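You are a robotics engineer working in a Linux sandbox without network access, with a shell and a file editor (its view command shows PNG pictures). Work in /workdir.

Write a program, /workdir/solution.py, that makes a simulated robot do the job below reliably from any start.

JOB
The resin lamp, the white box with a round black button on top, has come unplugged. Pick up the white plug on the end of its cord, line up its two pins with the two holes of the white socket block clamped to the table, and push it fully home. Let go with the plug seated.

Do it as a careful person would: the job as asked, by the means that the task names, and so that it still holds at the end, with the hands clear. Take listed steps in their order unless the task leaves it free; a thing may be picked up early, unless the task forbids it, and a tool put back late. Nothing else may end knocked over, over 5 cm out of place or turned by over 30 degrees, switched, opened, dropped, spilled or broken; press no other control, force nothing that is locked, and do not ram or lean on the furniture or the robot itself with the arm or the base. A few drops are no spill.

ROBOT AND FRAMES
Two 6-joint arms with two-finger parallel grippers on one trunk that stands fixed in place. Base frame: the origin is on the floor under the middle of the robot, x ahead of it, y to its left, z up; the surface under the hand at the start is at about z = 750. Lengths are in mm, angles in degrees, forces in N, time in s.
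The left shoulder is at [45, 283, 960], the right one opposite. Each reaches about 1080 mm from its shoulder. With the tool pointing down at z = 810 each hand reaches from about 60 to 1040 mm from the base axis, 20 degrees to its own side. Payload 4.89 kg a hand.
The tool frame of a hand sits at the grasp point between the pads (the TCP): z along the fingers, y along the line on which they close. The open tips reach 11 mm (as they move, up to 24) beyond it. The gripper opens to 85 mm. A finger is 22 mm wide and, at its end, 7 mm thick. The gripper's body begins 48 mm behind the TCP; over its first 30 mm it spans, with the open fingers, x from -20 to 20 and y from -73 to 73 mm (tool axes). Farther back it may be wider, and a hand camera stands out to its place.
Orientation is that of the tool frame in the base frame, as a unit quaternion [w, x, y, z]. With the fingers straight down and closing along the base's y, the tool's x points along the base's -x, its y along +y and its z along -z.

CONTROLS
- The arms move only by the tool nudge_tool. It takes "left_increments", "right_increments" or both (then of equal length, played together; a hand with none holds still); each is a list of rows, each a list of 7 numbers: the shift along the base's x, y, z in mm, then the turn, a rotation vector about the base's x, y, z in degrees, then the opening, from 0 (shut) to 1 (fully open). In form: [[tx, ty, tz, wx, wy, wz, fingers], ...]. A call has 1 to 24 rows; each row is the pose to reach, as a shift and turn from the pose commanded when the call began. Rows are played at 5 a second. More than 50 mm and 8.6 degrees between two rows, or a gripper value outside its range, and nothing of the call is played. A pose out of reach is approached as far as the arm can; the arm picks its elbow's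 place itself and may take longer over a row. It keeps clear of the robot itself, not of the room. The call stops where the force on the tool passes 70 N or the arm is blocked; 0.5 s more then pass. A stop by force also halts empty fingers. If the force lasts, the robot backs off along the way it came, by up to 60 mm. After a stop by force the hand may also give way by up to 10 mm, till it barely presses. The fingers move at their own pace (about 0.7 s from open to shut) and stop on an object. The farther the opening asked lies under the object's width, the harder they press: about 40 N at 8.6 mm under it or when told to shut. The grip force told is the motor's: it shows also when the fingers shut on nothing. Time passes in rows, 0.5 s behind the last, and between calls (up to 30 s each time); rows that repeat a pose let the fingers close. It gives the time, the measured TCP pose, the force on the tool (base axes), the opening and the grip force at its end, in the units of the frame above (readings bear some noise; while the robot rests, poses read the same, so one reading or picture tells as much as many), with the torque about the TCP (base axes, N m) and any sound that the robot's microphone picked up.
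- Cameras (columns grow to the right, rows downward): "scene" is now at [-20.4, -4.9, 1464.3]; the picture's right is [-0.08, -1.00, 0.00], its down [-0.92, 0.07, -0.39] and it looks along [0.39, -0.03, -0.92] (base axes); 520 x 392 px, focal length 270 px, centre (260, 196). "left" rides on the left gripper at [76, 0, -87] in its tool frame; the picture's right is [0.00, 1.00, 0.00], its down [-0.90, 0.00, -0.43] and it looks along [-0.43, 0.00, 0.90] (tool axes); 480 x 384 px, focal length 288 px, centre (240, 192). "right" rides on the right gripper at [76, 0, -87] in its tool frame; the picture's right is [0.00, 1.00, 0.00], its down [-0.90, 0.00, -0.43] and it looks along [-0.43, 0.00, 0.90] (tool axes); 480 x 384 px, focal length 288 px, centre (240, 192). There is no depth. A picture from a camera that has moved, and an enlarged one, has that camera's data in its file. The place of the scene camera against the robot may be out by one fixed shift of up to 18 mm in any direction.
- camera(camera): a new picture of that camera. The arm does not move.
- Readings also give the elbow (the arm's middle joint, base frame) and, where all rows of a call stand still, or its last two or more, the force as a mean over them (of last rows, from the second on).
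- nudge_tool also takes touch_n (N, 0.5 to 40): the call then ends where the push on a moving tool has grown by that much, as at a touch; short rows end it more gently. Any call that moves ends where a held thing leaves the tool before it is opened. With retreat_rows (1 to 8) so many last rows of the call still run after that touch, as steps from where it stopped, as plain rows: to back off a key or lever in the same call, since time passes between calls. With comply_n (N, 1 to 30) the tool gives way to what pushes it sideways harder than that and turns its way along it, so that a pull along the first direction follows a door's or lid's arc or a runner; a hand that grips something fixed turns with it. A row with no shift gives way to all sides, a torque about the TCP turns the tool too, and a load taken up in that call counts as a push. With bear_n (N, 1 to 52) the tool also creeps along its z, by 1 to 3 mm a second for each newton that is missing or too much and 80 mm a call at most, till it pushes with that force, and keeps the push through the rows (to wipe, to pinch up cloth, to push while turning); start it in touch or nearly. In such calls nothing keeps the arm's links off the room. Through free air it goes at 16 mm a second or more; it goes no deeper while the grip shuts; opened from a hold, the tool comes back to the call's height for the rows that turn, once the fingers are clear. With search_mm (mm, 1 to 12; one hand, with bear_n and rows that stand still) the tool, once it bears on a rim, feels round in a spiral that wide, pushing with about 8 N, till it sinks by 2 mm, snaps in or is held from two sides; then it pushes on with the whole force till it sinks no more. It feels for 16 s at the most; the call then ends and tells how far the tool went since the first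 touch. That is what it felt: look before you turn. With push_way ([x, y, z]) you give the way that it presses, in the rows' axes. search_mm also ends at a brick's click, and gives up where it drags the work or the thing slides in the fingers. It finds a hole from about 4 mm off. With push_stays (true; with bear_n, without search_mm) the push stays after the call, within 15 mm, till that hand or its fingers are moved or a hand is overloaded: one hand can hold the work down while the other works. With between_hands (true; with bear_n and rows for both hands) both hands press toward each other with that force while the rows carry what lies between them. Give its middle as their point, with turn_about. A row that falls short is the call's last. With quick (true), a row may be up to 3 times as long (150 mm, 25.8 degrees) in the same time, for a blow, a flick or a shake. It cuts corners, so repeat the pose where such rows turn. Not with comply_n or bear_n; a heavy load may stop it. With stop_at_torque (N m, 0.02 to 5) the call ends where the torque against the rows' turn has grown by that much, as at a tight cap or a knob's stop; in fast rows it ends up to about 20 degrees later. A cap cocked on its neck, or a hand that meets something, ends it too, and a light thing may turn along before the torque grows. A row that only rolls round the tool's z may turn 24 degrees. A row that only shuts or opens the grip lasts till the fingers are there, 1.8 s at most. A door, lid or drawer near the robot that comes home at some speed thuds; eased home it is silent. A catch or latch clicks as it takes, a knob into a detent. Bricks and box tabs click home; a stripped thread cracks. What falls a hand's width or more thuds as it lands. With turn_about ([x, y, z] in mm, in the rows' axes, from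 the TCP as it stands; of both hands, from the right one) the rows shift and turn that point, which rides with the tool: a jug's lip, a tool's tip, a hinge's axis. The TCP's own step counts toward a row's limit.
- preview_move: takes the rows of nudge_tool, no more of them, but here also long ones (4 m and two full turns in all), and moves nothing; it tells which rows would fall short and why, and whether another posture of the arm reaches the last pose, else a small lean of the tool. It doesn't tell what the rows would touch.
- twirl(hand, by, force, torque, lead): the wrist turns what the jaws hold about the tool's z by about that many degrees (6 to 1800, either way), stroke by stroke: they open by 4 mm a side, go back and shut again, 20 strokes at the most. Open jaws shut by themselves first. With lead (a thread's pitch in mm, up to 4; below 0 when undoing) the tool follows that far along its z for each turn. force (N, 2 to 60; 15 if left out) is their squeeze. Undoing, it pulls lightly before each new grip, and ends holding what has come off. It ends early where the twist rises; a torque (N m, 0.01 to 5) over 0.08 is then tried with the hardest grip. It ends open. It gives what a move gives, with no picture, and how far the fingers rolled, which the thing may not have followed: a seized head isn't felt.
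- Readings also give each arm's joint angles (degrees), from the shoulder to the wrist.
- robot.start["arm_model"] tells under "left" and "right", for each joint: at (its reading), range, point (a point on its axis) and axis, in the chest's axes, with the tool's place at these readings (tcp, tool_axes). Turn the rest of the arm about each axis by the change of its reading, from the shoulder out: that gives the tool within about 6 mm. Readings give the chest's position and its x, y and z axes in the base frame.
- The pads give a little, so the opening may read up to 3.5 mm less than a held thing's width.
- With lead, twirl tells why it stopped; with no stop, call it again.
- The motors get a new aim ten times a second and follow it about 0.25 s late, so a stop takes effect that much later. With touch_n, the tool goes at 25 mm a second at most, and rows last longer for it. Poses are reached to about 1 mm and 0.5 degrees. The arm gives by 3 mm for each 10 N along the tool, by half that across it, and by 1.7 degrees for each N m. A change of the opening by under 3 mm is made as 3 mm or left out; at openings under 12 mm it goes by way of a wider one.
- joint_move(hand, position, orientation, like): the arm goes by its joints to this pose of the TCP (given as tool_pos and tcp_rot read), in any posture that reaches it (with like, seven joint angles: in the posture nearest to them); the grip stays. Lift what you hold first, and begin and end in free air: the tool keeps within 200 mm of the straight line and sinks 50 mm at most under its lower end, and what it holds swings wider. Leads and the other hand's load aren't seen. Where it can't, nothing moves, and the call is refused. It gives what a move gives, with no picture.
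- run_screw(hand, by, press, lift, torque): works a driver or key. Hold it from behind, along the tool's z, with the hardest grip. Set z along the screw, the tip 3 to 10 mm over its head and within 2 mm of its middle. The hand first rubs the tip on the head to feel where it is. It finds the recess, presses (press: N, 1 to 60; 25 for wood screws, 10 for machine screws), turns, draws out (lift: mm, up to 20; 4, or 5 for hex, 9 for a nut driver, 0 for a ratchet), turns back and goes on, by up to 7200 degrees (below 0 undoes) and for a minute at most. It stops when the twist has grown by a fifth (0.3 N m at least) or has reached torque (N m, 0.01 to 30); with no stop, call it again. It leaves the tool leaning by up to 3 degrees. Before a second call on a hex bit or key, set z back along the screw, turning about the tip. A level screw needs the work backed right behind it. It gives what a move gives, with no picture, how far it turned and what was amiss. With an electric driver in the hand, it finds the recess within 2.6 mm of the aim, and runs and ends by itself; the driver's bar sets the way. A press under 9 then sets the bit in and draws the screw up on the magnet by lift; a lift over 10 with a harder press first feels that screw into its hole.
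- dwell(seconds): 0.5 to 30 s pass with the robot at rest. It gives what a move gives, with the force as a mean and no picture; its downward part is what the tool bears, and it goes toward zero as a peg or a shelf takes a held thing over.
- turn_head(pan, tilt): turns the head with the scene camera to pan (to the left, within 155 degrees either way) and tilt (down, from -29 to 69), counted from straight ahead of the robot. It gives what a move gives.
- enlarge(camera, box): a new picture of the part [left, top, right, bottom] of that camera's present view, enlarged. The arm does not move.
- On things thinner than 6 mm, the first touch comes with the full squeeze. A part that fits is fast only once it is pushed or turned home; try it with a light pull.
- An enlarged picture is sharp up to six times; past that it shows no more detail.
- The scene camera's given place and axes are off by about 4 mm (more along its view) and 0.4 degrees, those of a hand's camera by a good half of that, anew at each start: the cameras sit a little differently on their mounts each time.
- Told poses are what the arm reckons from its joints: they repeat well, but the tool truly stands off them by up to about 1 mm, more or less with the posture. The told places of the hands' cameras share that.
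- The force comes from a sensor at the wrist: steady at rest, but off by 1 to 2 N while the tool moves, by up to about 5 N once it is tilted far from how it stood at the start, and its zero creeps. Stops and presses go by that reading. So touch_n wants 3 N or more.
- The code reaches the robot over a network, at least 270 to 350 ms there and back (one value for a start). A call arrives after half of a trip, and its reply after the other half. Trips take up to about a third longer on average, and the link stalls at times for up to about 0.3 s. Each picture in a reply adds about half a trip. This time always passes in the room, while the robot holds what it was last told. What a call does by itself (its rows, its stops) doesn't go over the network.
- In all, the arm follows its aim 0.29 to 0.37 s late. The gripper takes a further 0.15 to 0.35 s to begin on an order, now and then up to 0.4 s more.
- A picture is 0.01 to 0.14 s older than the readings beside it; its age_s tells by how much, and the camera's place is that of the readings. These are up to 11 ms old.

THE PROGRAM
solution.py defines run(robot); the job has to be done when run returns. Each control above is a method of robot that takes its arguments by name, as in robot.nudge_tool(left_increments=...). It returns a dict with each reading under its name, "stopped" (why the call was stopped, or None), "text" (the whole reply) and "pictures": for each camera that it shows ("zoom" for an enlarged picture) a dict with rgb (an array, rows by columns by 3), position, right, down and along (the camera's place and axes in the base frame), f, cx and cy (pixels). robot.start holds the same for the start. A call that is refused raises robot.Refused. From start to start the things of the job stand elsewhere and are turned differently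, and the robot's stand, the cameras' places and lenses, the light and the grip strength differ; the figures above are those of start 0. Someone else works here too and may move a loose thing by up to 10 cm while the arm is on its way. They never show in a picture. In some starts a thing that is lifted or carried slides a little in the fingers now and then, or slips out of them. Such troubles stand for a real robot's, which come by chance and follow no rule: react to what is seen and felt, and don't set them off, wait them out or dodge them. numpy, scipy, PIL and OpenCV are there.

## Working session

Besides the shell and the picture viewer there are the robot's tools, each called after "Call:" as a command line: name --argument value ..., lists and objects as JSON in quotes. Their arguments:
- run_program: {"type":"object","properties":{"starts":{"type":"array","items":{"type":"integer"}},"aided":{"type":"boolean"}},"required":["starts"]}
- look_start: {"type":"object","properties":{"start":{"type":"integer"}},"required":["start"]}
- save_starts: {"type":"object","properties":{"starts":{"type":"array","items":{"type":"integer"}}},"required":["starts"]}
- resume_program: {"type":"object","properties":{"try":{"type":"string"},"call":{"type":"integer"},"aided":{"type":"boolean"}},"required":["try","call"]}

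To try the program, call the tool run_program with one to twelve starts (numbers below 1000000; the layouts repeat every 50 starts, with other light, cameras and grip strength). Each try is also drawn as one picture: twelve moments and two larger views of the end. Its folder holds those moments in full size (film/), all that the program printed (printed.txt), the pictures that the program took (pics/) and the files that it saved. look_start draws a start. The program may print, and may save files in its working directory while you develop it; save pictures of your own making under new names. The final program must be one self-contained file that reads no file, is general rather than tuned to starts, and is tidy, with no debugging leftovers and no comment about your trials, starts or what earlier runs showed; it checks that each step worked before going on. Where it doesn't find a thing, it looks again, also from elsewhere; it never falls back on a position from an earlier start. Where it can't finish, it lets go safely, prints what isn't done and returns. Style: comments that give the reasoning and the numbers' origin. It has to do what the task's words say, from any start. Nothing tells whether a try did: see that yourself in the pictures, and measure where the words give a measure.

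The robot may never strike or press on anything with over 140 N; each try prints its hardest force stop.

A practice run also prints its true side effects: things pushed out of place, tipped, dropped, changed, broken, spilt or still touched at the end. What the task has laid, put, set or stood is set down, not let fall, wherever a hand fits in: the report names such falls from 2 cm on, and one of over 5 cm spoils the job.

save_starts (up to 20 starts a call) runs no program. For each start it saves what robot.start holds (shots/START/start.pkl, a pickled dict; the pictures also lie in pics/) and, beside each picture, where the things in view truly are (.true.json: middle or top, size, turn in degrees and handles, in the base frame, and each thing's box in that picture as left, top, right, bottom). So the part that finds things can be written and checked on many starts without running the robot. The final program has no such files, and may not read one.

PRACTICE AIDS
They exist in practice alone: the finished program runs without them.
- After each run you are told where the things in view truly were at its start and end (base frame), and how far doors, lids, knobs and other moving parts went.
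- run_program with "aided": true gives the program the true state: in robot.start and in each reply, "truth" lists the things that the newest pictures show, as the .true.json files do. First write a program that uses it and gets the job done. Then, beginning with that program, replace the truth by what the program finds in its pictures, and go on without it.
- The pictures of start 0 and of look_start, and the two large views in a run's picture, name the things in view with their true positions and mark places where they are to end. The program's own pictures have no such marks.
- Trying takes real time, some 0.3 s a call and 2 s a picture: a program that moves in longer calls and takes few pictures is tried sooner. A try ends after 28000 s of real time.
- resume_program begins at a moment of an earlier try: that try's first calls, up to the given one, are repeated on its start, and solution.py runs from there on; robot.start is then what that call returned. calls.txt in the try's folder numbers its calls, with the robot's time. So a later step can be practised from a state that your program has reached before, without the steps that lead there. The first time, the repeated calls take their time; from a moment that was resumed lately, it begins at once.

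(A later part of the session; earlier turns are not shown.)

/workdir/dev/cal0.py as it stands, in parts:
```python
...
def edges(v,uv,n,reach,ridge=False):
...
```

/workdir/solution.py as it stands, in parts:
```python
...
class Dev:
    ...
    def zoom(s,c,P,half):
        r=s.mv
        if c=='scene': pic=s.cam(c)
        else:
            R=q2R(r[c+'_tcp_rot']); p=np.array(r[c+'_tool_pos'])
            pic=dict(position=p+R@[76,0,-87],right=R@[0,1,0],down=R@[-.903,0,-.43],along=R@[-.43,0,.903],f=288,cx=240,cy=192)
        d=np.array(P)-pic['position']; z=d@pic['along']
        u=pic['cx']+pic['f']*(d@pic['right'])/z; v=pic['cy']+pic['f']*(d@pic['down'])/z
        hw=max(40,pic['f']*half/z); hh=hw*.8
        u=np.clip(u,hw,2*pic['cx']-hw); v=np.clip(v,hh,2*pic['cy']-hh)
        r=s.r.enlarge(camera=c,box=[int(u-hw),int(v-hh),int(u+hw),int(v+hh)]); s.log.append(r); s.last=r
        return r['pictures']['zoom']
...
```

View /workdir/pics/a.png

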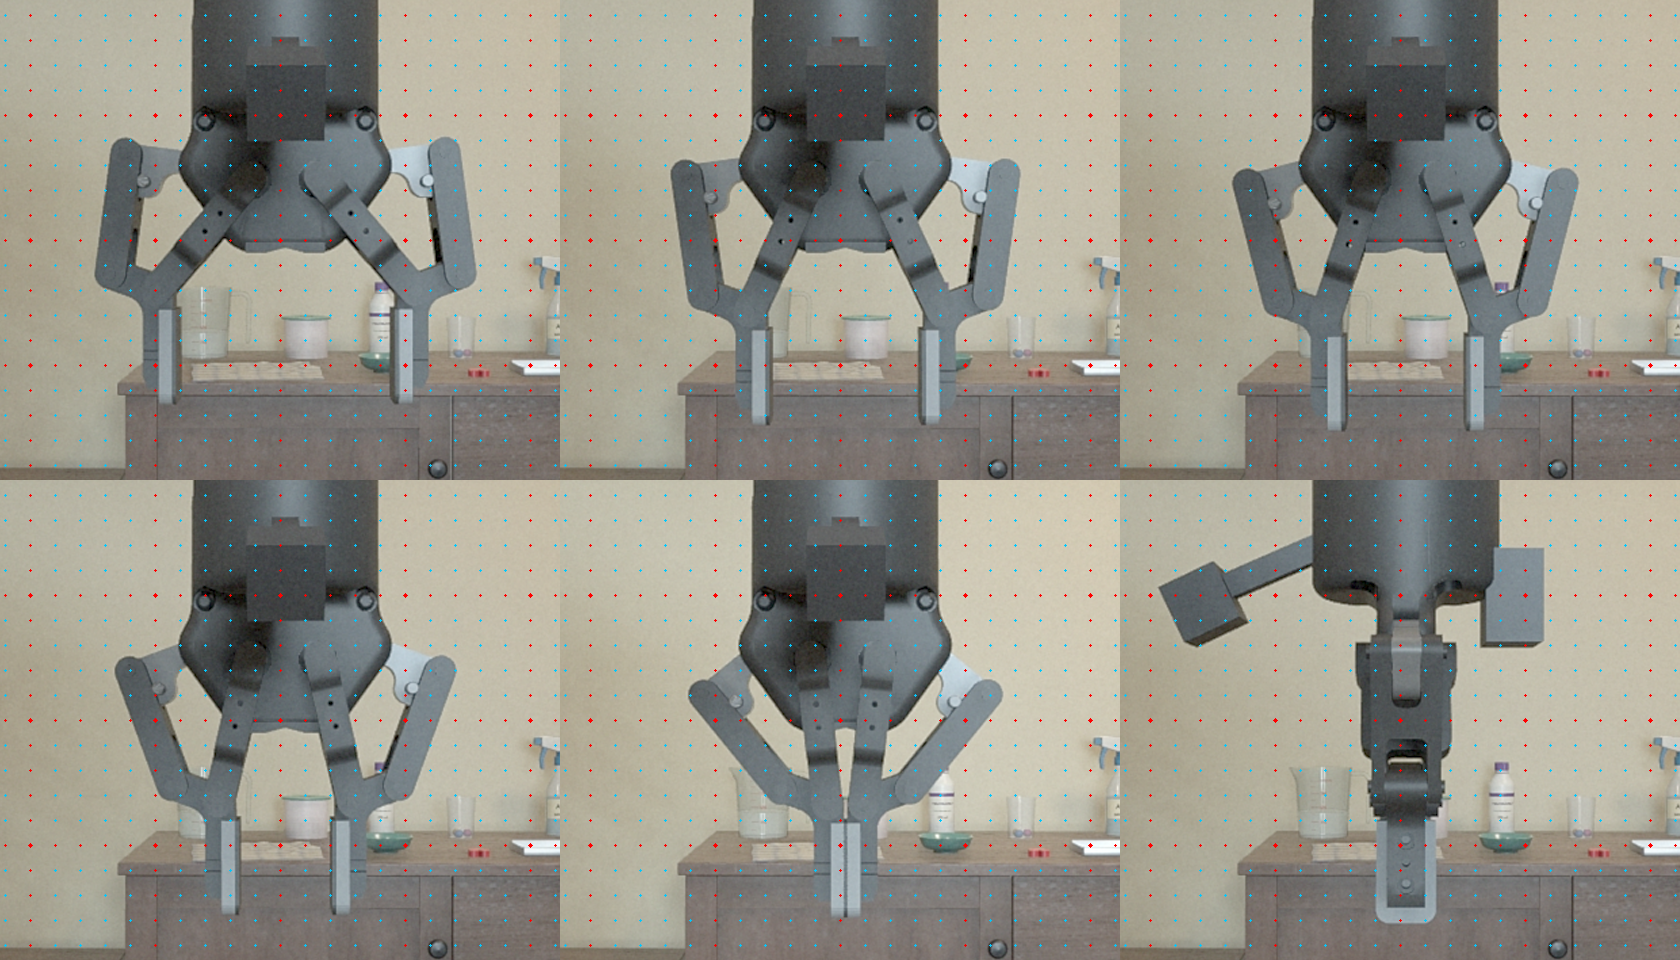

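```bash
cd /workdir
mkdir -p src; cat > src/a_head.py <<'E'
"""Plug the resin lamp's plug into the socket block.

The left hand finds the socket and the plug, picks the plug up, carries it low
over the table and pushes it home. The right hand is a second pair of eyes: it
looks at the plug and the holes from the side. Places are found by fitting the
things' outlines to the edges in the pictures. Lengths in mm, angles in degrees.
"""
import itertools
from collections import namedtuple

import cv2
import numpy as np
from scipy import ndimage
from scipy.spatial.transform import Rotation

X, Y, Z = np.eye(3)
TABLE_Z = 750.0                      # from the task sheet; refined by the socket's height

# The plug, measured in close-ups. Its frame lies in the middle of the body:
# x along the line of the pins, the cord leaves at -y, the pins point to -z.
BODY = np.array([18.0, 20.0, 12.0])  # half sizes
ROUNDING = 6.2
SLEEVE_RADIUS = 5.4                  # the strain relief round the cord
CORD_END = np.array([0.0, -34.0, 2.0])
PIN_X, PIN_RADIUS, PIN_LENGTH = 9.5, 2.4, 19.0

# The socket, measured likewise. Its frame lies between the holes, on the face:
# y along the holes, x toward the block's short end, which faces the table.
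RING_RADIUS, HOLE_RADIUS = 24.85, 2.86
FACE_HEIGHT = 43.0
SOCKET_BOXES = (((-41, -41, -43), (41, 41, 0)),      # face plate
                ((-65, -49, -43), (45, 49, -9)))     # block under it

# The hand camera in the tool frame (task sheet); columns: right, down, along.
CAMERA_PLACE = np.array([76.0, 0.0, -87.0])
CAMERA_AXES = np.array([[0, 1, 0], [-0.903, 0, -0.43], [-0.43, 0, 0.903]]).T
DOWN = np.diag([-1.0, 1.0, -1.0])    # fingers down, closing along the base's y


# ---------------------------------------------------------------- geometry

def turn(vector):
    """Rotation matrix (or matrices) of a rotation vector in degrees."""
    return Rotation.from_rotvec(vector, degrees=True).as_matrix()


def turn_vector(matrix):
    return Rotation.from_matrix(matrix).as_rotvec(degrees=True)


def unit(vectors):
    return vectors / np.maximum(np.linalg.norm(vectors, axis=-1, keepdims=True), 1e-9)


def heading(vector):
    return np.degrees(np.arctan2(vector[1], vector[0]))


def grid(*axes):
    """All combinations of the axes' values, one to a row."""
    return np.stack(np.meshgrid(*axes, indexing="ij"), -1).reshape(-1, len(axes)).astype(float)


def circle(radius, count):
    angle = np.linspace(0, 2 * np.pi, count, endpoint=False)
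    return radius * np.stack([np.cos(angle), np.sin(angle), 0 * angle], 1)


def box_points(low, high, step):
    """Points on the surface of a box, no farther apart than step."""
    points = grid(*[np.linspace(a, b, int(np.ceil((b - a) / step)) + 1) for a, b in zip(low, high)])
    return points[(np.isclose(points, low) | np.isclose(points, high)).any(1)]


class Pose(namedtuple("Pose", "p R")):
    """A frame: its place p and the matrix R of its axes."""

    def __call__(self, points):
        return np.asarray(points) @ self.R.T + self.p

    def __matmul__(self, other):
        return Pose(self(other.p), self.R @ other.R)

    def inverse(self):
        return Pose(-self.p @ self.R, self.R.T)

    def moved(self, shift, rotation=(0, 0, 0)):
        """Shifted, and turned about its own origin; both in the parent's axes."""
        return Pose(self.p + shift, turn(rotation) @ self.R)

    def gap(self, other):
        """Distance and angle to another pose."""
        return np.linalg.norm(self.p - other.p), np.linalg.norm(turn_vector(self.R @ other.R.T))


def plug_parts():
    """The white, convex parts of the plug as clouds of corner points."""
    up, round_ = grid(*[np.linspace(0, np.pi / 2, 5)] * 2).T
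    corner = np.stack([np.cos(round_) * np.cos(up), np.sin(round_) * np.cos(up), np.sin(up)], 1)
    body = np.concatenate([sign * (BODY - ROUNDING + ROUNDING * corner)
                           for sign in grid(*[(-1, 1)] * 3)])
    rim = circle(SLEEVE_RADIUS, 20)[:, [0, 2, 1]] + CORD_END
    return np.unique(body.round(3), axis=0), np.concatenate([rim, rim * [1, 0, 1] - BODY * Y])


BODY_POINTS, SLEEVE_POINTS = plug_parts()
PIN_POINTS = grid((-PIN_X, PIN_X), (0,), -BODY[2] - np.linspace(0, PIN_LENGTH, 6))
PIN_MIDDLE = -(BODY[2] + PIN_LENGTH) * Z      # midway between the two tips
PLUG_POINTS = np.concatenate([BODY_POINTS[::3], SLEEVE_POINTS[::2], PIN_POINTS])

E
cat > src/b_view.py <<'E'

# ---------------------------------------------------------------- pictures

class View:
    """One picture with its camera.

    mount is the camera's deviation from its told place, in its own axes (three
    shifts, three angles). Views of one camera share the array, so that a fit
    which improves it improves them all.
    """

    def __init__(self, picture, mount):
        self.rgb = picture["rgb"]
        axes = np.stack([picture[name] for name in ("right", "down", "along")], 1)
        self.told = Pose(np.array(picture["position"], float), Rotation.from_matrix(axes).as_matrix())
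        self.mount = mount
        self.f = picture["f"]
        self.centre = np.array([picture["cx"], picture["cy"]]) - 0.5    # of pixel middles
        self.size = np.array(self.rgb.shape[1::-1])
        # On a log scale an edge is as strong in shadow as in light.
        self.log = cv2.GaussianBlur(np.log(self.rgb.astype(np.float32) + 25), (0, 0), 0.9)
        self.grain = float(np.median(np.linalg.norm(self.log[:, 2:] - self.log[:, :-2], axis=2)))

    @property
    def camera(self):
        return self.told @ Pose(self.mount[:3], turn(self.mount[3:]))

    def project(self, points):
        camera = self.camera
        seen = (points - camera.p) @ camera.R
        return self.centre + self.f * seen[..., :2] / np.maximum(seen[..., 2:], 1.0)

    def scale(self, points):
        """Pixels per mm at these points."""
        camera = self.camera
        return self.f / ((points - camera.p) @ camera.R[:, 2])

    def shows(self, pixels, margin=0):
        return ((pixels >= margin) & (pixels <= self.size - 1 - margin)).all(-1)

    def plan(self, image, centre, reach, step):
        """The image as seen from above on a level square; rows along x, columns along y."""
        line = np.arange(-reach, reach + step / 2, step)
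        points = (grid(line, line, (0,)) + centre).reshape(len(line), len(line), 3)
        pixels = self.project(points)
        return sample(image, pixels), self.shows(pixels), points


def sample(image, pixels):
    return cv2.remap(image, pixels.astype(np.float32), None, cv2.INTER_LINEAR,
                     borderMode=cv2.BORDER_REPLICATE)


def disc_mean(image, inner, outer):
    """Mean of the image over a ring (radii in pixels) round each pixel."""
    line = np.arange(-int(outer), int(outer) + 1)
    radius = np.hypot(*np.meshgrid(line, line))
    kernel = ((radius >= inner) & (radius <= outer)).astype(np.float32)
    return cv2.filter2D(image.astype(np.float32), -1, kernel / kernel.sum(), borderType=cv2.BORDER_REPLICATE)


def peaks(score, spacing, count):
    """Indices of the highest local maxima, best first."""
    found = np.argwhere((score == ndimage.maximum_filter(score, spacing)) & (score > 0))
    return [tuple(i) for i in found[np.argsort(-score[tuple(found.T)])][:count]]


def whiteness(view):
    """0 on the brown table, 1 on white plastic: they differ most in blue."""
    blue = view.log[..., 2]
    return np.clip((blue - np.percentile(blue, 45)) / 0.7, 0, 1).astype(np.float32)


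def nearest_edges(view, pixels, normals, reach, line):
    """Search along each normal for an edge (or, with line, for a thin dark line).

    Returns its offset in pixels and a weight from 0 (only grain) to 1.
    """
    steps = np.arange(-reach - 2, reach + 3.0)
    across = normals[:, ::-1] * [1, -1]
    profile = sum(sample(view.log, (pixels + k * across)[:, None] + steps[:, None] * normals[:, None])
                  for k in (-2, 0, 2)) / 3
    if line:
        grey = ndimage.gaussian_filter1d(profile.sum(2), 1.2, axis=1)
        strength = 3 * np.maximum(grey[:, 2:] + grey[:, :-2] - 2 * grey[:, 1:-1], 0)
    else:
        strength = np.linalg.norm(profile[:, 2:] - profile[:, :-2], axis=2)
    before, here, after = strength[:, :-2], strength[:, 1:-1], strength[:, 2:]
    steps = steps[2:-2]
    floor = 3 * view.grain
    # Strength saturates, so that a faint edge nearby can beat a glaring one far off.
    merit = here / (here + floor) * ((here >= before) & (here >= after))
    best = np.argmax(merit * np.exp(-0.5 * (steps / reach) ** 2), axis=1)
    before, here, after, merit = (a[np.arange(len(best)), best] for a in (before, here, after, merit))
    fraction = np.clip(0.5 * (before - after) / (before - 2 * here + after - 1e-9), -0.5, 0.5)
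    return steps[best] + fraction, np.clip((merit - 0.2) / 0.4, 0, 1)


# Points of a model that should lie on edges, with their normals in the picture.
Outline = namedtuple("Outline", "points normals line")


def outline_of(view, pose, cloud, spacing):
    """Evenly spaced points on the silhouette of a convex part, and that polygon."""
    pixels = view.project(pose(cloud))
    hull = cv2.convexHull(pixels.astype(np.float32), returnPoints=False)[:, 0]
    ring = np.append(hull, hull[0])
    sides = np.diff(pixels[ring], axis=0)
    length = np.append(0, np.cumsum(np.linalg.norm(sides, axis=1)))
    at = np.arange(0.5 * spacing, length[-1], spacing)
    points = np.stack([np.interp(at, length, column) for column in cloud[ring].T], 1)
    normals = unit(sides[np.searchsorted(length, at) - 1])[:, ::-1] * [1, -1]
    return Outline(points, normals, False), pixels[hull]


def silhouette(view, points):
    return cv2.convexHull(view.project(points).astype(np.float32))[:, 0]


def visible_part(view, pose, outline, covers):
    """The outline without its points outside the picture or in or near the covering polygons."""
    pixels = view.project(pose(outline.points))
    keep = view.shows(pixels, 4)
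    for polygon in covers:
        inward = unit(np.roll(polygon, -1, 0) - polygon)[:, ::-1] * [-1, 1]
        keep &= (pixels @ inward.T - (polygon * inward).sum(1)).min(1) < -3
    return Outline(outline.points[keep], outline.normals[keep], outline.line)


def fit(outlines_of, pose, views, reaches, pose_spread, mount_spread=None):
    """Move a model until its outlines lie on the pictures' edges.

    reaches (mm) say how far each round searches. pose_spread is what is known
    beforehand (standard deviations of three shifts and three angles); with
    mount_spread the views' common camera mount is fitted too. Returns the pose
    and the share of the outline that lies on edges.
    """
    mount = views[0].mount
    first_pose, first_mount = pose, mount.copy()
    known = 1 / np.concatenate([pose_spread, () if mount_spread is None else mount_spread]) ** 2

    def changed(change):
        if mount_spread is not None:
            mount[:] = first_mount + change[6:]
        return first_pose.moved(change[:3], change[3:6])

    change, support = np.zeros(len(known)), 0.0
    for reach in reaches:
        pose = changed(change)
        matches = []
        for view in views:
            scale = view.scale(pose.p)
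            for outline in outlines_of(view, pose):
                if len(outline.points):
                    pixels = view.project(pose(outline.points))
                    offset, weight = nearest_edges(view, pixels, outline.normals,
                                                   max(2, round(reach * scale)), outline.line)
                    matches.append((view, outline, pixels + offset[:, None] * outline.normals, scale, weight))
        if not matches:
            return pose, 0.0

        def misses(change):
            pose = changed(change)
            return np.concatenate([((view.project(pose(outline.points)) - edge) * outline.normals).sum(1) / scale
                                   for view, outline, edge, scale, _ in matches])

        weight = np.concatenate([match[-1] for match in matches])
        miss = misses(change)
        slope = np.stack([(misses(change + 0.01 * e) - miss) / 0.01 for e in np.eye(len(change))], 1)
        step = np.zeros(len(change))
        for width in (1, 0.5, 0.35, 0.25, 0.25):
            # Stray edges lose their say as the width shrinks. A true edge counts as good
            # to 0.3 mm: it is sharper than that, but neighbours share their errors.
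            say = weight / (1 + ((miss + slope @ step) / (width * reach)) ** 2) ** 2 / 0.3 ** 2
            step = -np.linalg.solve(slope.T @ (slope * say[:, None]) + np.diag(known),
                                    slope.T @ (say * miss) + known * change)
        change = change + step
        support = float(np.mean(weight * (np.abs(miss + slope @ step) < 0.35)))
    return changed(change), support

E
cat > src/c_socket.py <<'E'

# ---------------------------------------------------------------- the socket

def socket_outlines(covers=lambda view: ()):
    """The printed ring and the rims of the two holes, less what covers(view) hides."""
    def outlines(view, pose):
        found = []
        for points, line in ((circle(RING_RADIUS, 72), True),
                             (circle(HOLE_RADIUS, 16) + PIN_X * Y, False),
                             (circle(HOLE_RADIUS, 16) - PIN_X * Y, False)):
            pixels = view.project(pose(points))
            normals = unit(np.roll(pixels, -1, 0) - np.roll(pixels, 1, 0))[:, ::-1] * [1, -1]
            found.append(visible_part(view, pose, Outline(points, normals, line), covers(view)))
        return found
    return outlines


def socket_candidates(view):
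    """White patches of the block's size in a wide picture, likeliest first."""
    step = 4.0
    white, shown, points = view.plan(whiteness(view), [500, 0, TABLE_Z + FACE_HEIGHT], 700, step)
    white = white * shown
    score = disc_mean(white, 0, 40 / step) - disc_mean(white, 70 / step, 90 / step)
    return [points[i] for i in peaks(score, 15, 6) if score[i] > 0.25]


def find_face(view, guess, reach):
    """The socket's pose to about a millimetre from one close picture, or None."""
    step = 0.5
    grey, shown, points = view.plan(view.log.mean(2), guess, reach + 70, step)
    # How much darker each pixel is than its surroundings, for features up to 9 mm wide.
    dark = cv2.morphologyEx(grey, cv2.MORPH_BLACKHAT, np.ones((19, 19), np.uint8)) * shown
    thin = np.minimum(cv2.morphologyEx(grey, cv2.MORPH_BLACKHAT, np.ones((7, 7), np.uint8)) * shown, 0.08)
    r = RING_RADIUS / step
    ring = disc_mean(thin, r - 1.5, r + 1.5) - np.maximum(disc_mean(thin, r + 4, r + 8),
                                                         disc_mean(thin, r - 8, r - 4))
    ring *= np.linalg.norm(points - guess, axis=2) <= reach
    hole = disc_mean(dark, 0, 2 / step)
    angles = np.arange(0, 180.0, 2)
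    around = circle(PIN_X / step, 2 * len(angles))[:, :2]
    best, best_score = None, 0.0
    for index in peaks(ring, 9, 4):
        darkness = ndimage.map_coordinates(hole, (index + around).T, order=1).reshape(2, -1)
        # One hole is enough, as the cord may lie over the other.
        k = np.argmax(darkness.sum(0))
        score = ring[index] * darkness[:, k].sum()
        if ring[index] > 0.008 and darkness[:, k].max() > 0.4 and score > best_score:
            best, best_score = Pose(points[index], turn((angles[k] - 90) * Z)), score
    return best


def short_end_forward(face, views):
    """The socket's pose with x toward the block's short end: the long end is white 55 mm out."""
    strip = grid(np.linspace(50, 60, 4), np.linspace(-40, 40, 17), (-9,))
    poses = face, face.moved(np.zeros(3), 180 * Z)
    return min(poses, key=lambda pose: sum(sample(whiteness(view), view.project(pose(strip))[None]).mean()
                                           for view in views))

E
cat > dev/t_socket.py <<'E'
import pickle,json,time,glob
exec(open('src/a_head.py').read()+open('src/b_view.py').read()+open('src/c_socket.py').read())
np.set_printoptions(precision=2,suppress=True,linewidth=170)
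for s in range(30):
    d=pickle.load(open(f'shots/{s}/start.pkl','rb'))
    T={t['name']:t for t in json.load(open(f'shots/{s}/pics/000_scene.true.json'))['things']}
    v=View(d['pictures']['scene'],np.zeros(6)); c=socket_candidates(v)
    e=[round(np.linalg.norm((p-T['socket']['centre'])[:2])) for p in c]
    print(s,e,end='; ')
print()
for s in [1,4,5,13,18,19,24,26]:
    L=pickle.load(open(f'runs/007_start{s}/log.pkl','rb'))
    T={t['name']:t for t in L[0]['truth']}; m=np.zeros(6)
    zz=[View(r['pictures']['zoom'],m) for r in L[1:] if 'zoom' in r['pictures']]
    full=[View(r['pictures']['left'],m) for r in L[1:] if 'left' in r['pictures']]
    S=np.array(T['socket']['centre'])+[0,0,11]
    t0=time.time()
    f=[find_face(v,S+[10,-8,0],30) for v in zz[:1]+zz[5:]]
    print(s,[None if a is None else ((a.p-S)[:2].round(1).tolist(),round(heading(a.R[:,0]))) for a in f])
    P=short_end_forward(f[1],full[4:])
    P,sup=fit(socket_outlines(),P,zz[5:],[5,4,2.5,1.5,.8,.8],[5,5,1.5,.01,.01,5],[1.5]*3+[.2]*3)
    print('    ',P.p-S,turn_vector(P.R),m,round(sup,2),round(time.time()-t0,1),zz[5].grain)
E
python3 dev/t_socket.py
```

```text
0 [24, 690, 609, 445, 193, 299]; 1 [37, 281, 562, 571, 466, 433]; 2 [23, 310, 682, 624, 401, 224]; 3 [22, 600, 322, 291, 475, 444]; 4 [25, 527, 287, 481, 447, 663]; 5 [34, 566, 544, 277, 241, 522]; 6 [15, 294, 1038, 273, 660, 432]; 7 [10, 388, 636, 475, 460, 313]; 8 [20, 291, 511, 482, 716, 450]; 9 [21, 293, 646, 483, 442, 713]; 10 [18, 308, 645, 445, 468, 214]; 11 [12, 321, 591, 487, 624, 441]; 12 [7, 315, 672, 463, 486, 467]; 13 [22, 549, 314, 600, 490, 488]; 14 [33, 190, 397, 660, 660, 692]; 15 [29, 282, 357, 505, 462, 467]; 16 [2, 307, 552, 274, 718, 472]; 17 [28, 459, 510, 288, 460, 209]; 18 [28, 493, 640, 280, 472, 217]; 19 [13, 294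, 773, 553, 299, 458]; 20 [31, 381, 286, 648, 678, 499]; 21 [5, 305, 311, 1082, 478, 432]; 22 [21, 564, 580, 314, 576, 498]; 23 [21, 179, 482, 408, 722, 710]; 24 [26, 582, 287, 663, 339, 236]; 25 [16, 186, 628, 617, 643, 316]; 26 [15, 577, 311, 667, 514, 622]; 27 [32, 282, 513, 481, 447, 571]; 28 [475, 26, 533, 569, 302, 407]; 29 [12, 311, 618, 363, 477, 236]; 
1 [([-13.5, 3.0], 0), ([-1.0, 1.0], 0), ([-1.0, 0.0], 0), ([-0.5, 0.0], 0)]
     [-0.59  0.38 -2.24] [0.   0.   0.21] [ 0.34 -1.07 -2.79  0.02  0.02 -0.  ] 0.98 0.3 0.004819751251488924
4 [([-2.5, -14.0], 0), ([1.0, -1.0], -2), ([0.0, 0.0], 2), ([-1.5, -0.5], 2)]
     [-0.26 -0.89  0.71] [ 0.    0.   -0.08] [-0.24  1.18  1.24 -0.07 -0.03  0.03] 1.0 0.2 0.004363534040749073
5 [([-9.5, -14.5], 0), ([1.5, 0.5], -2), ([-0.5, 0.5], 0), ([-0.5, -1.5], 2)]
     [ 0.51 -0.39  0.48] [ 0.   -0.   -0.16] [ 0.79  0.57  0.65 -0.1   0.06 -0.  ] 1.0 0.2 0.0062666842713952065
13 [([2.5, -13.0], 0), ([0.5, 0.0], 0), ([-1.0, 0.5], 0), ([-1.5, -1.0], 0)]
     [-0.45 -0.64 -0.74] [-0.    0.    0.11] [ 0.35  0.33 -0.79 -0.05  0.02  0.  ] 1.0 0.2 0.008077658712863922
18 [([-14.0, 2.0], 0), ([-0.5, -1.0], 6), ([1.0, 0.0], 4), ([0.5, 2.0], 0)]
     [-0.06  0.55  1.9 ] [-0.   -0.    0.21] [-1.12  0.41  2.25 -0.02 -0.05  0.  ] 0.92 0.2 0.005281643941998482
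19 [([6.0, 13.5], 0), ([2.5, 1.5], -2), ([-1.0, 2.5], -2), ([-2.0, -1.5], 0)]
     [ 0.47  0.07 -0.27] [ 0.   -0.    0.02] [ 1.09  1.29  0.34 -0.14  0.11 -0.01] 1.0 0.2 0.004134690389037132
24 [([-1.5, -12.5], 0), ([1.5, -2.0], 0), ([1.0, 1.0], 0), ([-1.5, 0.0], 2)]
     [ 0.03 -0.79 -0.94] [-0.   -0.    0.14] [-0.85  0.92 -0.27 -0.03 -0.04  0.01] 1.0 0.2 0.003479591105133295
26 [([10.5, 8.0], 0), ([2.5, 3.0], 0), ([-2.0, 2.0], 0), ([-0.5, -2.5], 0)]
     [ 1.22  0.22 -2.42] [ 0.   -0.    0.04] [ 2.13  0.09 -2.54 -0.11  0.16  0.  ] 1.0 0.2 0.005313281901180744
```

```bash
cd /workdir; cat > src/d_plug.py <<'E'

# ---------------------------------------------------------------- the plug

EDGE_DIRECTIONS = 12


def plug_outlines(covers=lambda view: (), parts=(BODY_POINTS, SLEEVE_POINTS)):
    """The silhouette of the plug's parts, less what they hide of each other and what covers(view) hides."""
    def outlines(view, pose):
        found = [outline_of(view, pose, cloud, 1.5 * view.scale(pose.p)) for cloud in parts]
        return [visible_part(view, pose, outline,
                             [polygon for other, polygon in found if other is not outline] + list(covers(view)))
                for outline, _ in found]
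    return outlines


def plug_candidates(views, socket):
    """White lumps of the plug's size that stand out in most of these wide pictures, likeliest first."""
    step, reach = 4.0, 440.0         # the cord, about 300 mm long, starts 180 mm from the socket
    levels = []
    for height in (-26, -10):        # the body's middle, lying and standing, relative to the face
        scores = []
        for view in views:
            white, shown, points = view.plan(whiteness(view), socket.p + height * Z, reach, step)
            # The lower half of the surroundings counts: the rest may be the block or the lamp.
            around = ndimage.percentile_filter(white, 40, footprint=np.abs(np.hypot(*np.mgrid[-9:10, -9:10]) - 8.5) < 0.5)
            scores.append(np.where(shown, disc_mean(white, 0, 14 / step) - around, np.nan))
        seen = np.isfinite(scores).sum(0)
        levels.append(np.nansum(scores, 0) / np.maximum(seen, 2))
    score = np.max(levels, 0)
    on_socket = socket.inverse()(points)[..., :2]
    low, high = np.array(SOCKET_BOXES[1])[:, :2]
    score[((on_socket > low - 8) & (on_socket < high + 8)).all(-1)] *= 0.3
    score[np.linalg.norm(on_socket, axis=-1) > reach] = 0
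    return [points[i] - 8 * Z for i in peaks(score, 11, 8) if score[i] > 0.12]


def edge_maps(view, pixel):
    """For each edge direction, a map (one cell to pixel pixels) of how clear an edge lies nearby."""
    gx, gy = (cv2.Sobel(view.log, cv2.CV_32F, *order) / 4 for order in ((1, 0), (0, 1)))
    size = tuple((view.size / pixel).astype(int))
    spread = cv2.getStructuringElement(cv2.MORPH_ELLIPSE, (2 * int(pixel) + 1,) * 2)
    maps = []
    for cos, sin, _ in circle(1, 2 * EDGE_DIRECTIONS)[:EDGE_DIRECTIONS]:
        across = np.linalg.norm(cos * gx + sin * gy, axis=2)
        along = np.linalg.norm(cos * gy - sin * gx, axis=2)
        strength = np.maximum(across - 2 * along - 2 * view.grain, 0).astype(np.float32)
        clear = cv2.dilate(strength / (strength + 12 * view.grain), spread)
        small = cv2.GaussianBlur(cv2.resize(clear, size, interpolation=cv2.INTER_AREA), (0, 0), 1.0)
        maps.append(np.pad(small, 1))
    return np.array(maps)


def body_edges(view, centre, turns):
    """For each of many turns of the body: points on the six straight edges of its silhouette.

    Returns their pixels relative to the centre's, their direction's number and their weight.
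    """
    eye = (view.camera.p - centre) @ turns
    inner, along = BODY - ROUNDING, np.linspace(-0.9, 0.9, 4)
    points = []
    for axis, side in itertools.product(np.eye(3), (-1, 1)):
        touch = 0
        for _ in range(3):           # where the plane through the eye touches the rounded edge
            normal = side * unit(np.cross(axis, eye - touch))
            touch = np.sign(normal) * inner + ROUNDING * normal
        points.append(touch[:, None] + along[:, None] * inner * axis)
    pixels = view.project(np.einsum("nij,enkj->neki", turns, np.array(points)) + centre)
    side = pixels[:, :, -1] - pixels[:, :, 0]
    direction = np.round(np.arctan2(-side[..., 0], side[..., 1]) / np.pi * EDGE_DIRECTIONS).astype(int)
    length = np.linalg.norm(side, axis=2)
    return ((pixels - view.project(centre)).reshape(len(turns), -1, 2),
            np.repeat(direction % EDGE_DIRECTIONS, len(along), 1),
            np.repeat(length / length.sum(1, keepdims=True), len(along), 1) / len(along))


def rough_poses(views, centres, turns, count):
    """Of all these places and turns of the body, the few distinct ones that match the edges best."""
    middle = centres.mean(0)
    score = np.zeros((len(centres), len(turns)))
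    for view in views:
        pixel = 1.2 * view.scale(middle)
        maps = edge_maps(view, pixel)
        offsets, direction, weight = body_edges(view, middle, turns)
        for row, centre in zip(score, centres):
            at = (view.project(centre) + offsets * (view.scale(centre) / view.scale(middle))) / pixel + 1
            u, v = (np.clip(at[..., k].astype(int), 0, maps.shape[2 - k] - 1) for k in (0, 1))
            row += (maps[direction, v, u] * weight).sum(1)
    found = []
    for index in np.argsort(-score, axis=None)[:600]:
        i, j = np.unravel_index(index, score.shape)
        # The bare body looks the same after a half turn about any of its axes.
        if all(np.linalg.norm(centres[i] - pose.p) > 5 or np.abs((turns[j] * pose.R).sum(0)).min() < 0.95
               for pose in found):
            found.append(Pose(centres[i], turns[j]))
            if len(found) == count:
                break
    return found


def all_turns(step):
    """The body's turns, about step degrees apart, without those that look alike."""
    turns = []
    for tilt in np.arange(0, 90.1, step):
        for way in circle(tilt, max(1, round(360 * np.sin(np.radians(tilt)) / step))):
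            turns += [turn(way) @ turn(spin * Z) for spin in np.arange(0, 180, step)]
    return np.array(turns)


def white_middle(views, guess):
    """The place near the guess where the body's core is white, and its surroundings least so, in all views."""
    centres = guess + grid(np.arange(-24, 25, 2), np.arange(-24, 25, 2), np.arange(-20, 21, 4))
    score = 0
    for view in views:
        shrink = 1.5 * view.scale(guess)
        white = cv2.resize(whiteness(view), None, fx=1 / shrink, fy=1 / shrink, interpolation=cv2.INTER_AREA)
        lump = disc_mean(white, 0, 19 / 1.5) - 0.7 * disc_mean(white, 25 / 1.5, 31 / 1.5)
        score = score + ndimage.map_coordinates(lump, (view.project(centres) / shrink).T[::-1], order=1)
    return centres[np.argmax(score)]


FREE = [5, 5, 5, 15, 15, 15]         # spread of a pose that the pictures alone decide


def find_plug(views, guess, table_z):
    """The plug's pose from close pictures taken from several sides, and its support."""
    body_only = plug_outlines(parts=(BODY_POINTS,))
    middle = white_middle(views, guess)
    steps = np.arange(-7.5, 8, 2.5)
    poses = rough_poses(views, middle + grid(steps, steps, (-6, -2, 2, 6)), all_turns(15), 5)
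    body, _ = max((fit(body_only, pose, views, (4, 3, 2, 1.5, 0.8), FREE) for pose in poses), key=lambda f: f[1])
    # Only the sleeve, which sits off the middle, and the table, which the pins
    # cannot be under, tell the body's four look-alike turns apart.
    poses = [body] + [body @ Pose(np.zeros(3), turn(180 * axis)) for axis in (X, Y, Z)]
    poses = [pose for pose in poses if pose(PIN_POINTS)[:, 2].min() > table_z - 5] or poses
    fits = [fit(plug_outlines(), pose, views, (0.8, 0.6), FREE) for pose in poses]
    return max(fits, key=lambda f: f[1])

E
cat > dev/common.py <<'E'
import pickle,json,time,glob,sys
exec(''.join(open(f).read() for f in sorted(glob.glob('src/*.py'))))
np.set_printoptions(precision=2,suppress=True,linewidth=170)
def draw_plug(v,pose,fx=1,outl=None):
    im=cv2.resize(v.rgb,None,fx=fx,fy=fx,interpolation=cv2.INTER_CUBIC)
    for o in (outl or plug_outlines())(v,pose):
        for q in v.project(pose(o.points)): cv2.circle(im,tuple(int(a) for a in np.round(((q+.5)*fx-.5)*16)),20,(255,0,0),-1,cv2.LINE_AA,4)
    if outl is None:
      for q in v.project(pose(PIN_POINTS)): cv2.circle(im,tuple(int(a) for a in np.round(q*fx)),2,(0,255,0),-1)
    return im
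def show(ims,cols,name='pics/a.png',fx=1):
    ims=[cv2.resize(i,ims[0].shape[1::-1]) for i in ims]
    while len(ims)%cols: ims.append(ims[0]*0)
    M=np.vstack([np.hstack(ims[i:i+cols]) for i in range(0,len(ims),cols)])
    cv2.imwrite(name,cv2.resize(M,None,fx=fx,fy=fx,interpolation=cv2.INTER_AREA)[:,:,::-1])
def survey(s):
    L=pickle.load(open(f'runs/007_start{s}/log.pkl','rb'))
    T={t['name']:t for t in L[0]['truth']}; m=np.zeros(6)
    zz=[View(r['pictures']['zoom'],m) for r in L[1:] if 'zoom' in r['pictures']]
    full=[View(r['pictures']['left'],m) for r in L[1:] if 'left' in r['pictures']]
    S=np.array(T['socket']['centre'])+[0,0,11]
    P,sup=fit(socket_outlines(),Pose(S,np.eye(3)),zz[5:],[5,4,2.5,1.5,.8,.8],[5,5,1.5,.01,.01,5],[1.5]*3+[.2]*3)
    return L,T,zz,full,P
E
cat > dev/t_plug.py <<'E'
exec(open('dev/common.py').read())
for s in range(30):
    d=pickle.load(open(f'shots/{s}/start.pkl','rb'))
    T={t['name']:t for t in json.load(open(f'shots/{s}/pics/000_scene.true.json'))['things']}
    vs=[View(d['pictures'][c],np.zeros(6)) for c in ('scene','left','right')]
    c=plug_candidates(vs,Pose(np.array(T['socket']['centre'])+[0,0,11],np.eye(3)))
    print(s,[round(np.linalg.norm((p-T['resin lamp plug']['centre'])[:2])) for p in c[:4]],end='; ')
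print()
rng=np.random.default_rng(0)
for s in [1,4,5,13,18,19,24,26]:
    L,T,zz,full,S=survey(s); t=T['resin lamp plug']
    t0=time.time()
    pose,sup=find_plug(zz[1:5],np.array([*t['centre'][:2],775])+rng.uniform(-12,12,3)*[1,1,0],750)
    print(s,pose([0,0,-9.5])-t['centre'],round(heading(pose.R[:,0])),t['yaw'],np.degrees(np.arccos(pose.R[2,2])).round(1),t['tilt'],round(sup,2),round(time.time()-t0,1))
E
python3 dev/t_plug.py
```

```text
0 [5, 330, 195, 148]; 1 [334, 209, 154, 270]; 2 [373, 13, 277, 219]; 3 [469, 353, 426, 373]; 4 [362, 359, 350, 128]; 5 [151, 404, 375, 390]; 6 [8, 114, 60, 194]; 7 [27, 375, 317, 186]; 8 [339, 258, 219, 306]; 9 [1, 414, 333, 207]; 10 [212, 4, 332, 170]; 11 [177, 217, 311, 187]; 12 [10, 335, 384, 323]; 13 [371, 226, 230, 303]; 14 [1, 326, 336, 171]; 15 [359, 179, 8, 108]; 16 [11, 70, 196, 236]; 17 [275, 75, 215, 8]; 18 [226, 277, 370, 226]; 19 [8, 259, 127, 231]; 20 [25, 252, 173, 204]; 21 [10, 138, 231, 151]; 22 [6, 304, 197, 189]; 23 [5, 364, 280, 274]; 24 [450, 9, 237, 430]; 25 [493, 178, 230, 8]; 26 [445, 295, 278, 349]; 27 [343, 153, 266, 170]; 28 [10, 300, 252, 197]; 29 [237, 413, 12, 335]; 
1 [-1.09  0.47 -2.13] -157 -157.0 2.8 2 0.95 1.1
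4 [ 0.11 -0.6   0.89] 171 172.0 47.1 47 0.95 1.1
5 [-0.1  -0.69  0.37] -92 -91.0 34.2 35 0.93 1.2
13 [-0.63 -1.09 -0.5 ] 17 17.0 3.3 4 0.95 1.1
18 [0.03 0.25 2.12] -100 -100.0 0.3 0 0.98 1.1
19 [ 0.4  -0.14 -0.86] 119 120.0 40.6 41 0.97 1.1
24 [-0.07 -1.04 -1.09] -34 -34.0 22.4 22 0.95 1.1
26 [ 1.51  0.22 -1.98] 48 48.0 1.0 0 0.94 1.1
```

```bash
cd /workdir; python3 - <<'E'
s=open('src/d_plug.py').read()
a=s.index('def plug_candidates'); b=s.index('def edge_maps')
s=s[:a]+'''def plug_candidates(view, socket):
    """White lumps of the plug's size in a wide picture from above, likeliest first."""
    step, reach = 3.0, 460.0         # the cord, about 300 mm long, starts 180 mm from the socket
    white = whiteness(view)
    for box in SOCKET_BOXES:
        cv2.fillConvexPoly(white, silhouette(view, socket(box_points(*box, 200))).astype(np.int32), 0)
    white, shown, points = view.plan(white, socket.p - 15 * Z, reach, step)
    white = white * shown
    # The darker half of the surroundings counts, since the lamp may be close by.
    radius = np.hypot(*np.mgrid[-12:13, -12:13]) * step
    around = ndimage.percentile_filter(white, 55, footprint=np.abs(radius - 34) < step / 2)
    score = disc_mean(white, 0, 17 / step) - around - 0.5 * disc_mean(white, 28 / step, 40 / step)
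    score[np.linalg.norm(points - socket.p, axis=2) > reach] = 0
    return [points[i] for i in peaks(score, 13, 8) if score[i] > 0.1]


'''+s[b:]
open('src/d_plug.py','w').write(s)
E
cat > src/e_room.py <<'E'

# ---------------------------------------------------------------- the hand and the room round it

def tip_reach(width):
    """How far the finger tips reach beyond the TCP: 11 mm open, 24.5 shut, on an arc between."""
    return 24.5 - 13.3 * (width / 85) ** 2.7


def finger_boxes(width):
    """Both fingers in the tool frame, measured in side views: pad, its back, knuckle, links."""
    y, tip = width / 2, tip_reach(width)
    right = np.array([((-11, y, tip - 38), (11, y + 7, tip)),
                      ((-7.5, y + 7, tip - 44), (7.5, y + 13.5, tip - 6)),
                      ((-15, y - 4, tip - 58), (15, y + 33, tip - 43)),
                      ((-18, y / 2, -55), (18, min(y + 40, 75), tip - 58)),
                      ((-18, 10, -90), (18, 72, -55))])
    left = right.copy()
    left[:, :, 1] = -right[:, ::-1, 1]
    return [*right, *left]


HAND_BOXES = (((-18, -42, -97), (18, 42, -48)),          # palm
              ((58, -13, -112), (96, 13, -76)),          # camera
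              ((-56, -15, -120), (-33, 15, -80)),        # cable box
              ((-42, -42, -200), (42, 42, -97)))         # body and wrist


def hand_points(width):
    """Points on the hand, dense on the fingers, which come closest to things."""
    boxes = [(box, 4 if box[1][2] > 0 else 12) for box in finger_boxes(width)]
    return np.concatenate([box_points(*box, step) for box, step in boxes + [(box, 20) for box in HAND_BOXES]])


def occupied_pixels(view):
    """For a hand picture with open fingers: where it shows a thing, and where it can tell at all.

    The table is brown, lit or shaded. A thing is whatever has another hue or is much paler.
    """
    log = cv2.GaussianBlur(view.log, (0, 0), 1.0)
    warmth = log[..., 0] - log[..., 2]
    green = log[..., 1] - (log[..., 0] + log[..., 2]) / 2
    light = log.mean(2)
    told = np.ones(light.shape, np.uint8)
    tool = view.told @ Pose(CAMERA_PLACE, CAMERA_AXES).inverse()
    for box in finger_boxes(85):
        polygon = silhouette(view, tool(box_points(box[0] - 2, box[1] + 2, 200)))
        cv2.fillConvexPoly(told, polygon.astype(np.int32), 0)
    brown = (told > 0) & (warmth > np.percentile(warmth[told > 0], 40))
    table_warmth, table_green, table_light = (np.median(a[brown]) for a in (warmth, green, light))
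    pale = (warmth < 0.72 * table_warmth) & (light > table_light - 0.25)
    coloured = (np.abs(green - table_green) > 0.13) & (light > table_light - 0.6)
    return pale | coloured | (light > table_light + 0.55), told > 0


class Room:
    """The table, the socket block and a height map of all else that stands near them."""

    STEP = 4.0

    def __init__(self, socket, views, plug):
        """Carves the map from the pictures: space is free where the table shows behind it."""
        self.socket = socket
        self.table_z = socket.p[2] - FACE_HEIGHT
        self.low = np.minimum(socket.p, plug.p)[:2] - 200
        high = np.maximum(socket.p, plug.p)[:2] + 200
        axes = [np.arange(a, b, self.STEP) for a, b in zip(self.low, high)]
        levels = self.table_z + np.arange(8, 150, 6.0)
        cells = grid(*axes, levels).reshape(len(axes[0]), -1, 3)
        things = looks = 0
        for view in views:
            thing, told = occupied_pixels(view)
            pixels = view.project(cells)
            looked = view.shows(pixels) & (sample(told.astype(np.float32), pixels) > 0.5)
            things = things + (looked & (sample(thing.astype(np.float32), pixels) > 0.5))
            looks = looks + looked
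        # One picture in five may be wrong: a shaded white side takes on the table's colour.
        solid = (looks >= 2) & (things >= 0.8 * looks)
        # The plug itself, and the block, which is known better, leave a blur above them. Cut both out.
        for low, high, frame in ((-BODY - [5, 19, 5], BODY + 5, plug), (*np.array(SOCKET_BOXES[1]), socket)):
            corners = frame(box_points(low, high, 200))[:, :2]
            footprint = cv2.convexHull(((corners - self.low) / self.STEP).round().astype(np.int32)[:, ::-1].copy())
            cut = cv2.fillConvexPoly(np.zeros([len(a) for a in axes], np.uint8), footprint, 1)
            solid = solid.reshape(*cut.shape, -1) & ~ndimage.binary_dilation(cut)[..., None]
        self.heights = np.max(np.where(solid, levels + 3, self.table_z), 2)
        # Without what is as thin as the cord, which gives way.
        self.bulk = ndimage.grey_opening(self.heights, (4, 4))

    def height(self, heights, points):
        cells = ((points[..., :2] - self.low) / self.STEP).round().astype(int)
        return heights[tuple(np.clip(cells[..., k], 0, heights.shape[k] - 1) for k in (0, 1))]

    def clearance(self, points):
        """Distance of each point from the table and the socket block; below zero inside."""
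        local = self.socket.inverse()(points)
        distance = local[..., 2] + FACE_HEIGHT
        for low, high in SOCKET_BOXES:
            outside = np.maximum(low - local, local - high)
            distance = np.minimum(distance, np.linalg.norm(np.maximum(outside, 0), axis=-1)
                                  + np.minimum(outside.max(-1), 0))
        return distance

E
cat > dev/t_room.py <<'E'
exec(open('dev/common.py').read())
ims=[]
for s in [1,5,19,24]:
    L,T,zz,full,S=survey(s); t=T['resin lamp plug']
    pose,sup=find_plug(zz[1:5],np.array([*t['centre'][:2],775]),750)
    print(s,[[round(np.linalg.norm((p-t['centre'])[:2])) for p in plug_candidates(v,S)[:3]] for v in full[:4]])
    t0=time.time(); room=Room(S,full,pose); print(time.time()-t0)
    for v in (full[1],full[2]):
        th,told=occupied_pixels(v); im=v.rgb.copy(); im[th]=im[th]*.5+[0,0,127]; im[~told]=im[~told]*.5+[100,0,0]; ims.append(im)
    for H in (room.heights,):
        h=cv2.applyColorMap(np.clip((H-750)/150*255,0,255).astype(np.uint8),cv2.COLORMAP_JET)[:,:,::-1].copy()
        for P in (pose(PLUG_POINTS),S(box_points(*SOCKET_BOXES[1],8))):
            c=((P[:,:2]-room.low)/4).round().astype(int); h[c[:,0],c[:,1]]=255
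        ims.append(cv2.resize(h,(480,384),interpolation=cv2.INTER_NEAREST))
show(ims,3,fx=.9)
E
python3 dev/t_room.py
```

```text
1 [[6, 212, 169], [5, 314, 192], [4, 365, 164], [7, 255, 194]]
0.21811246871948242
5 [[4, 188, 124], [287, 8, 281], [9, 280, 319], [6, 219, 190]]
0.19492840766906738
19 [[5, 123, 191], [7, 186, 215], [165, 286, 324], [282, 8, 304]]
0.2469480037689209
24 [[3, 243, 292], [214, 247, 136], [291, 190, 167], [2, 291, 264]]
0.3379795551300049
```

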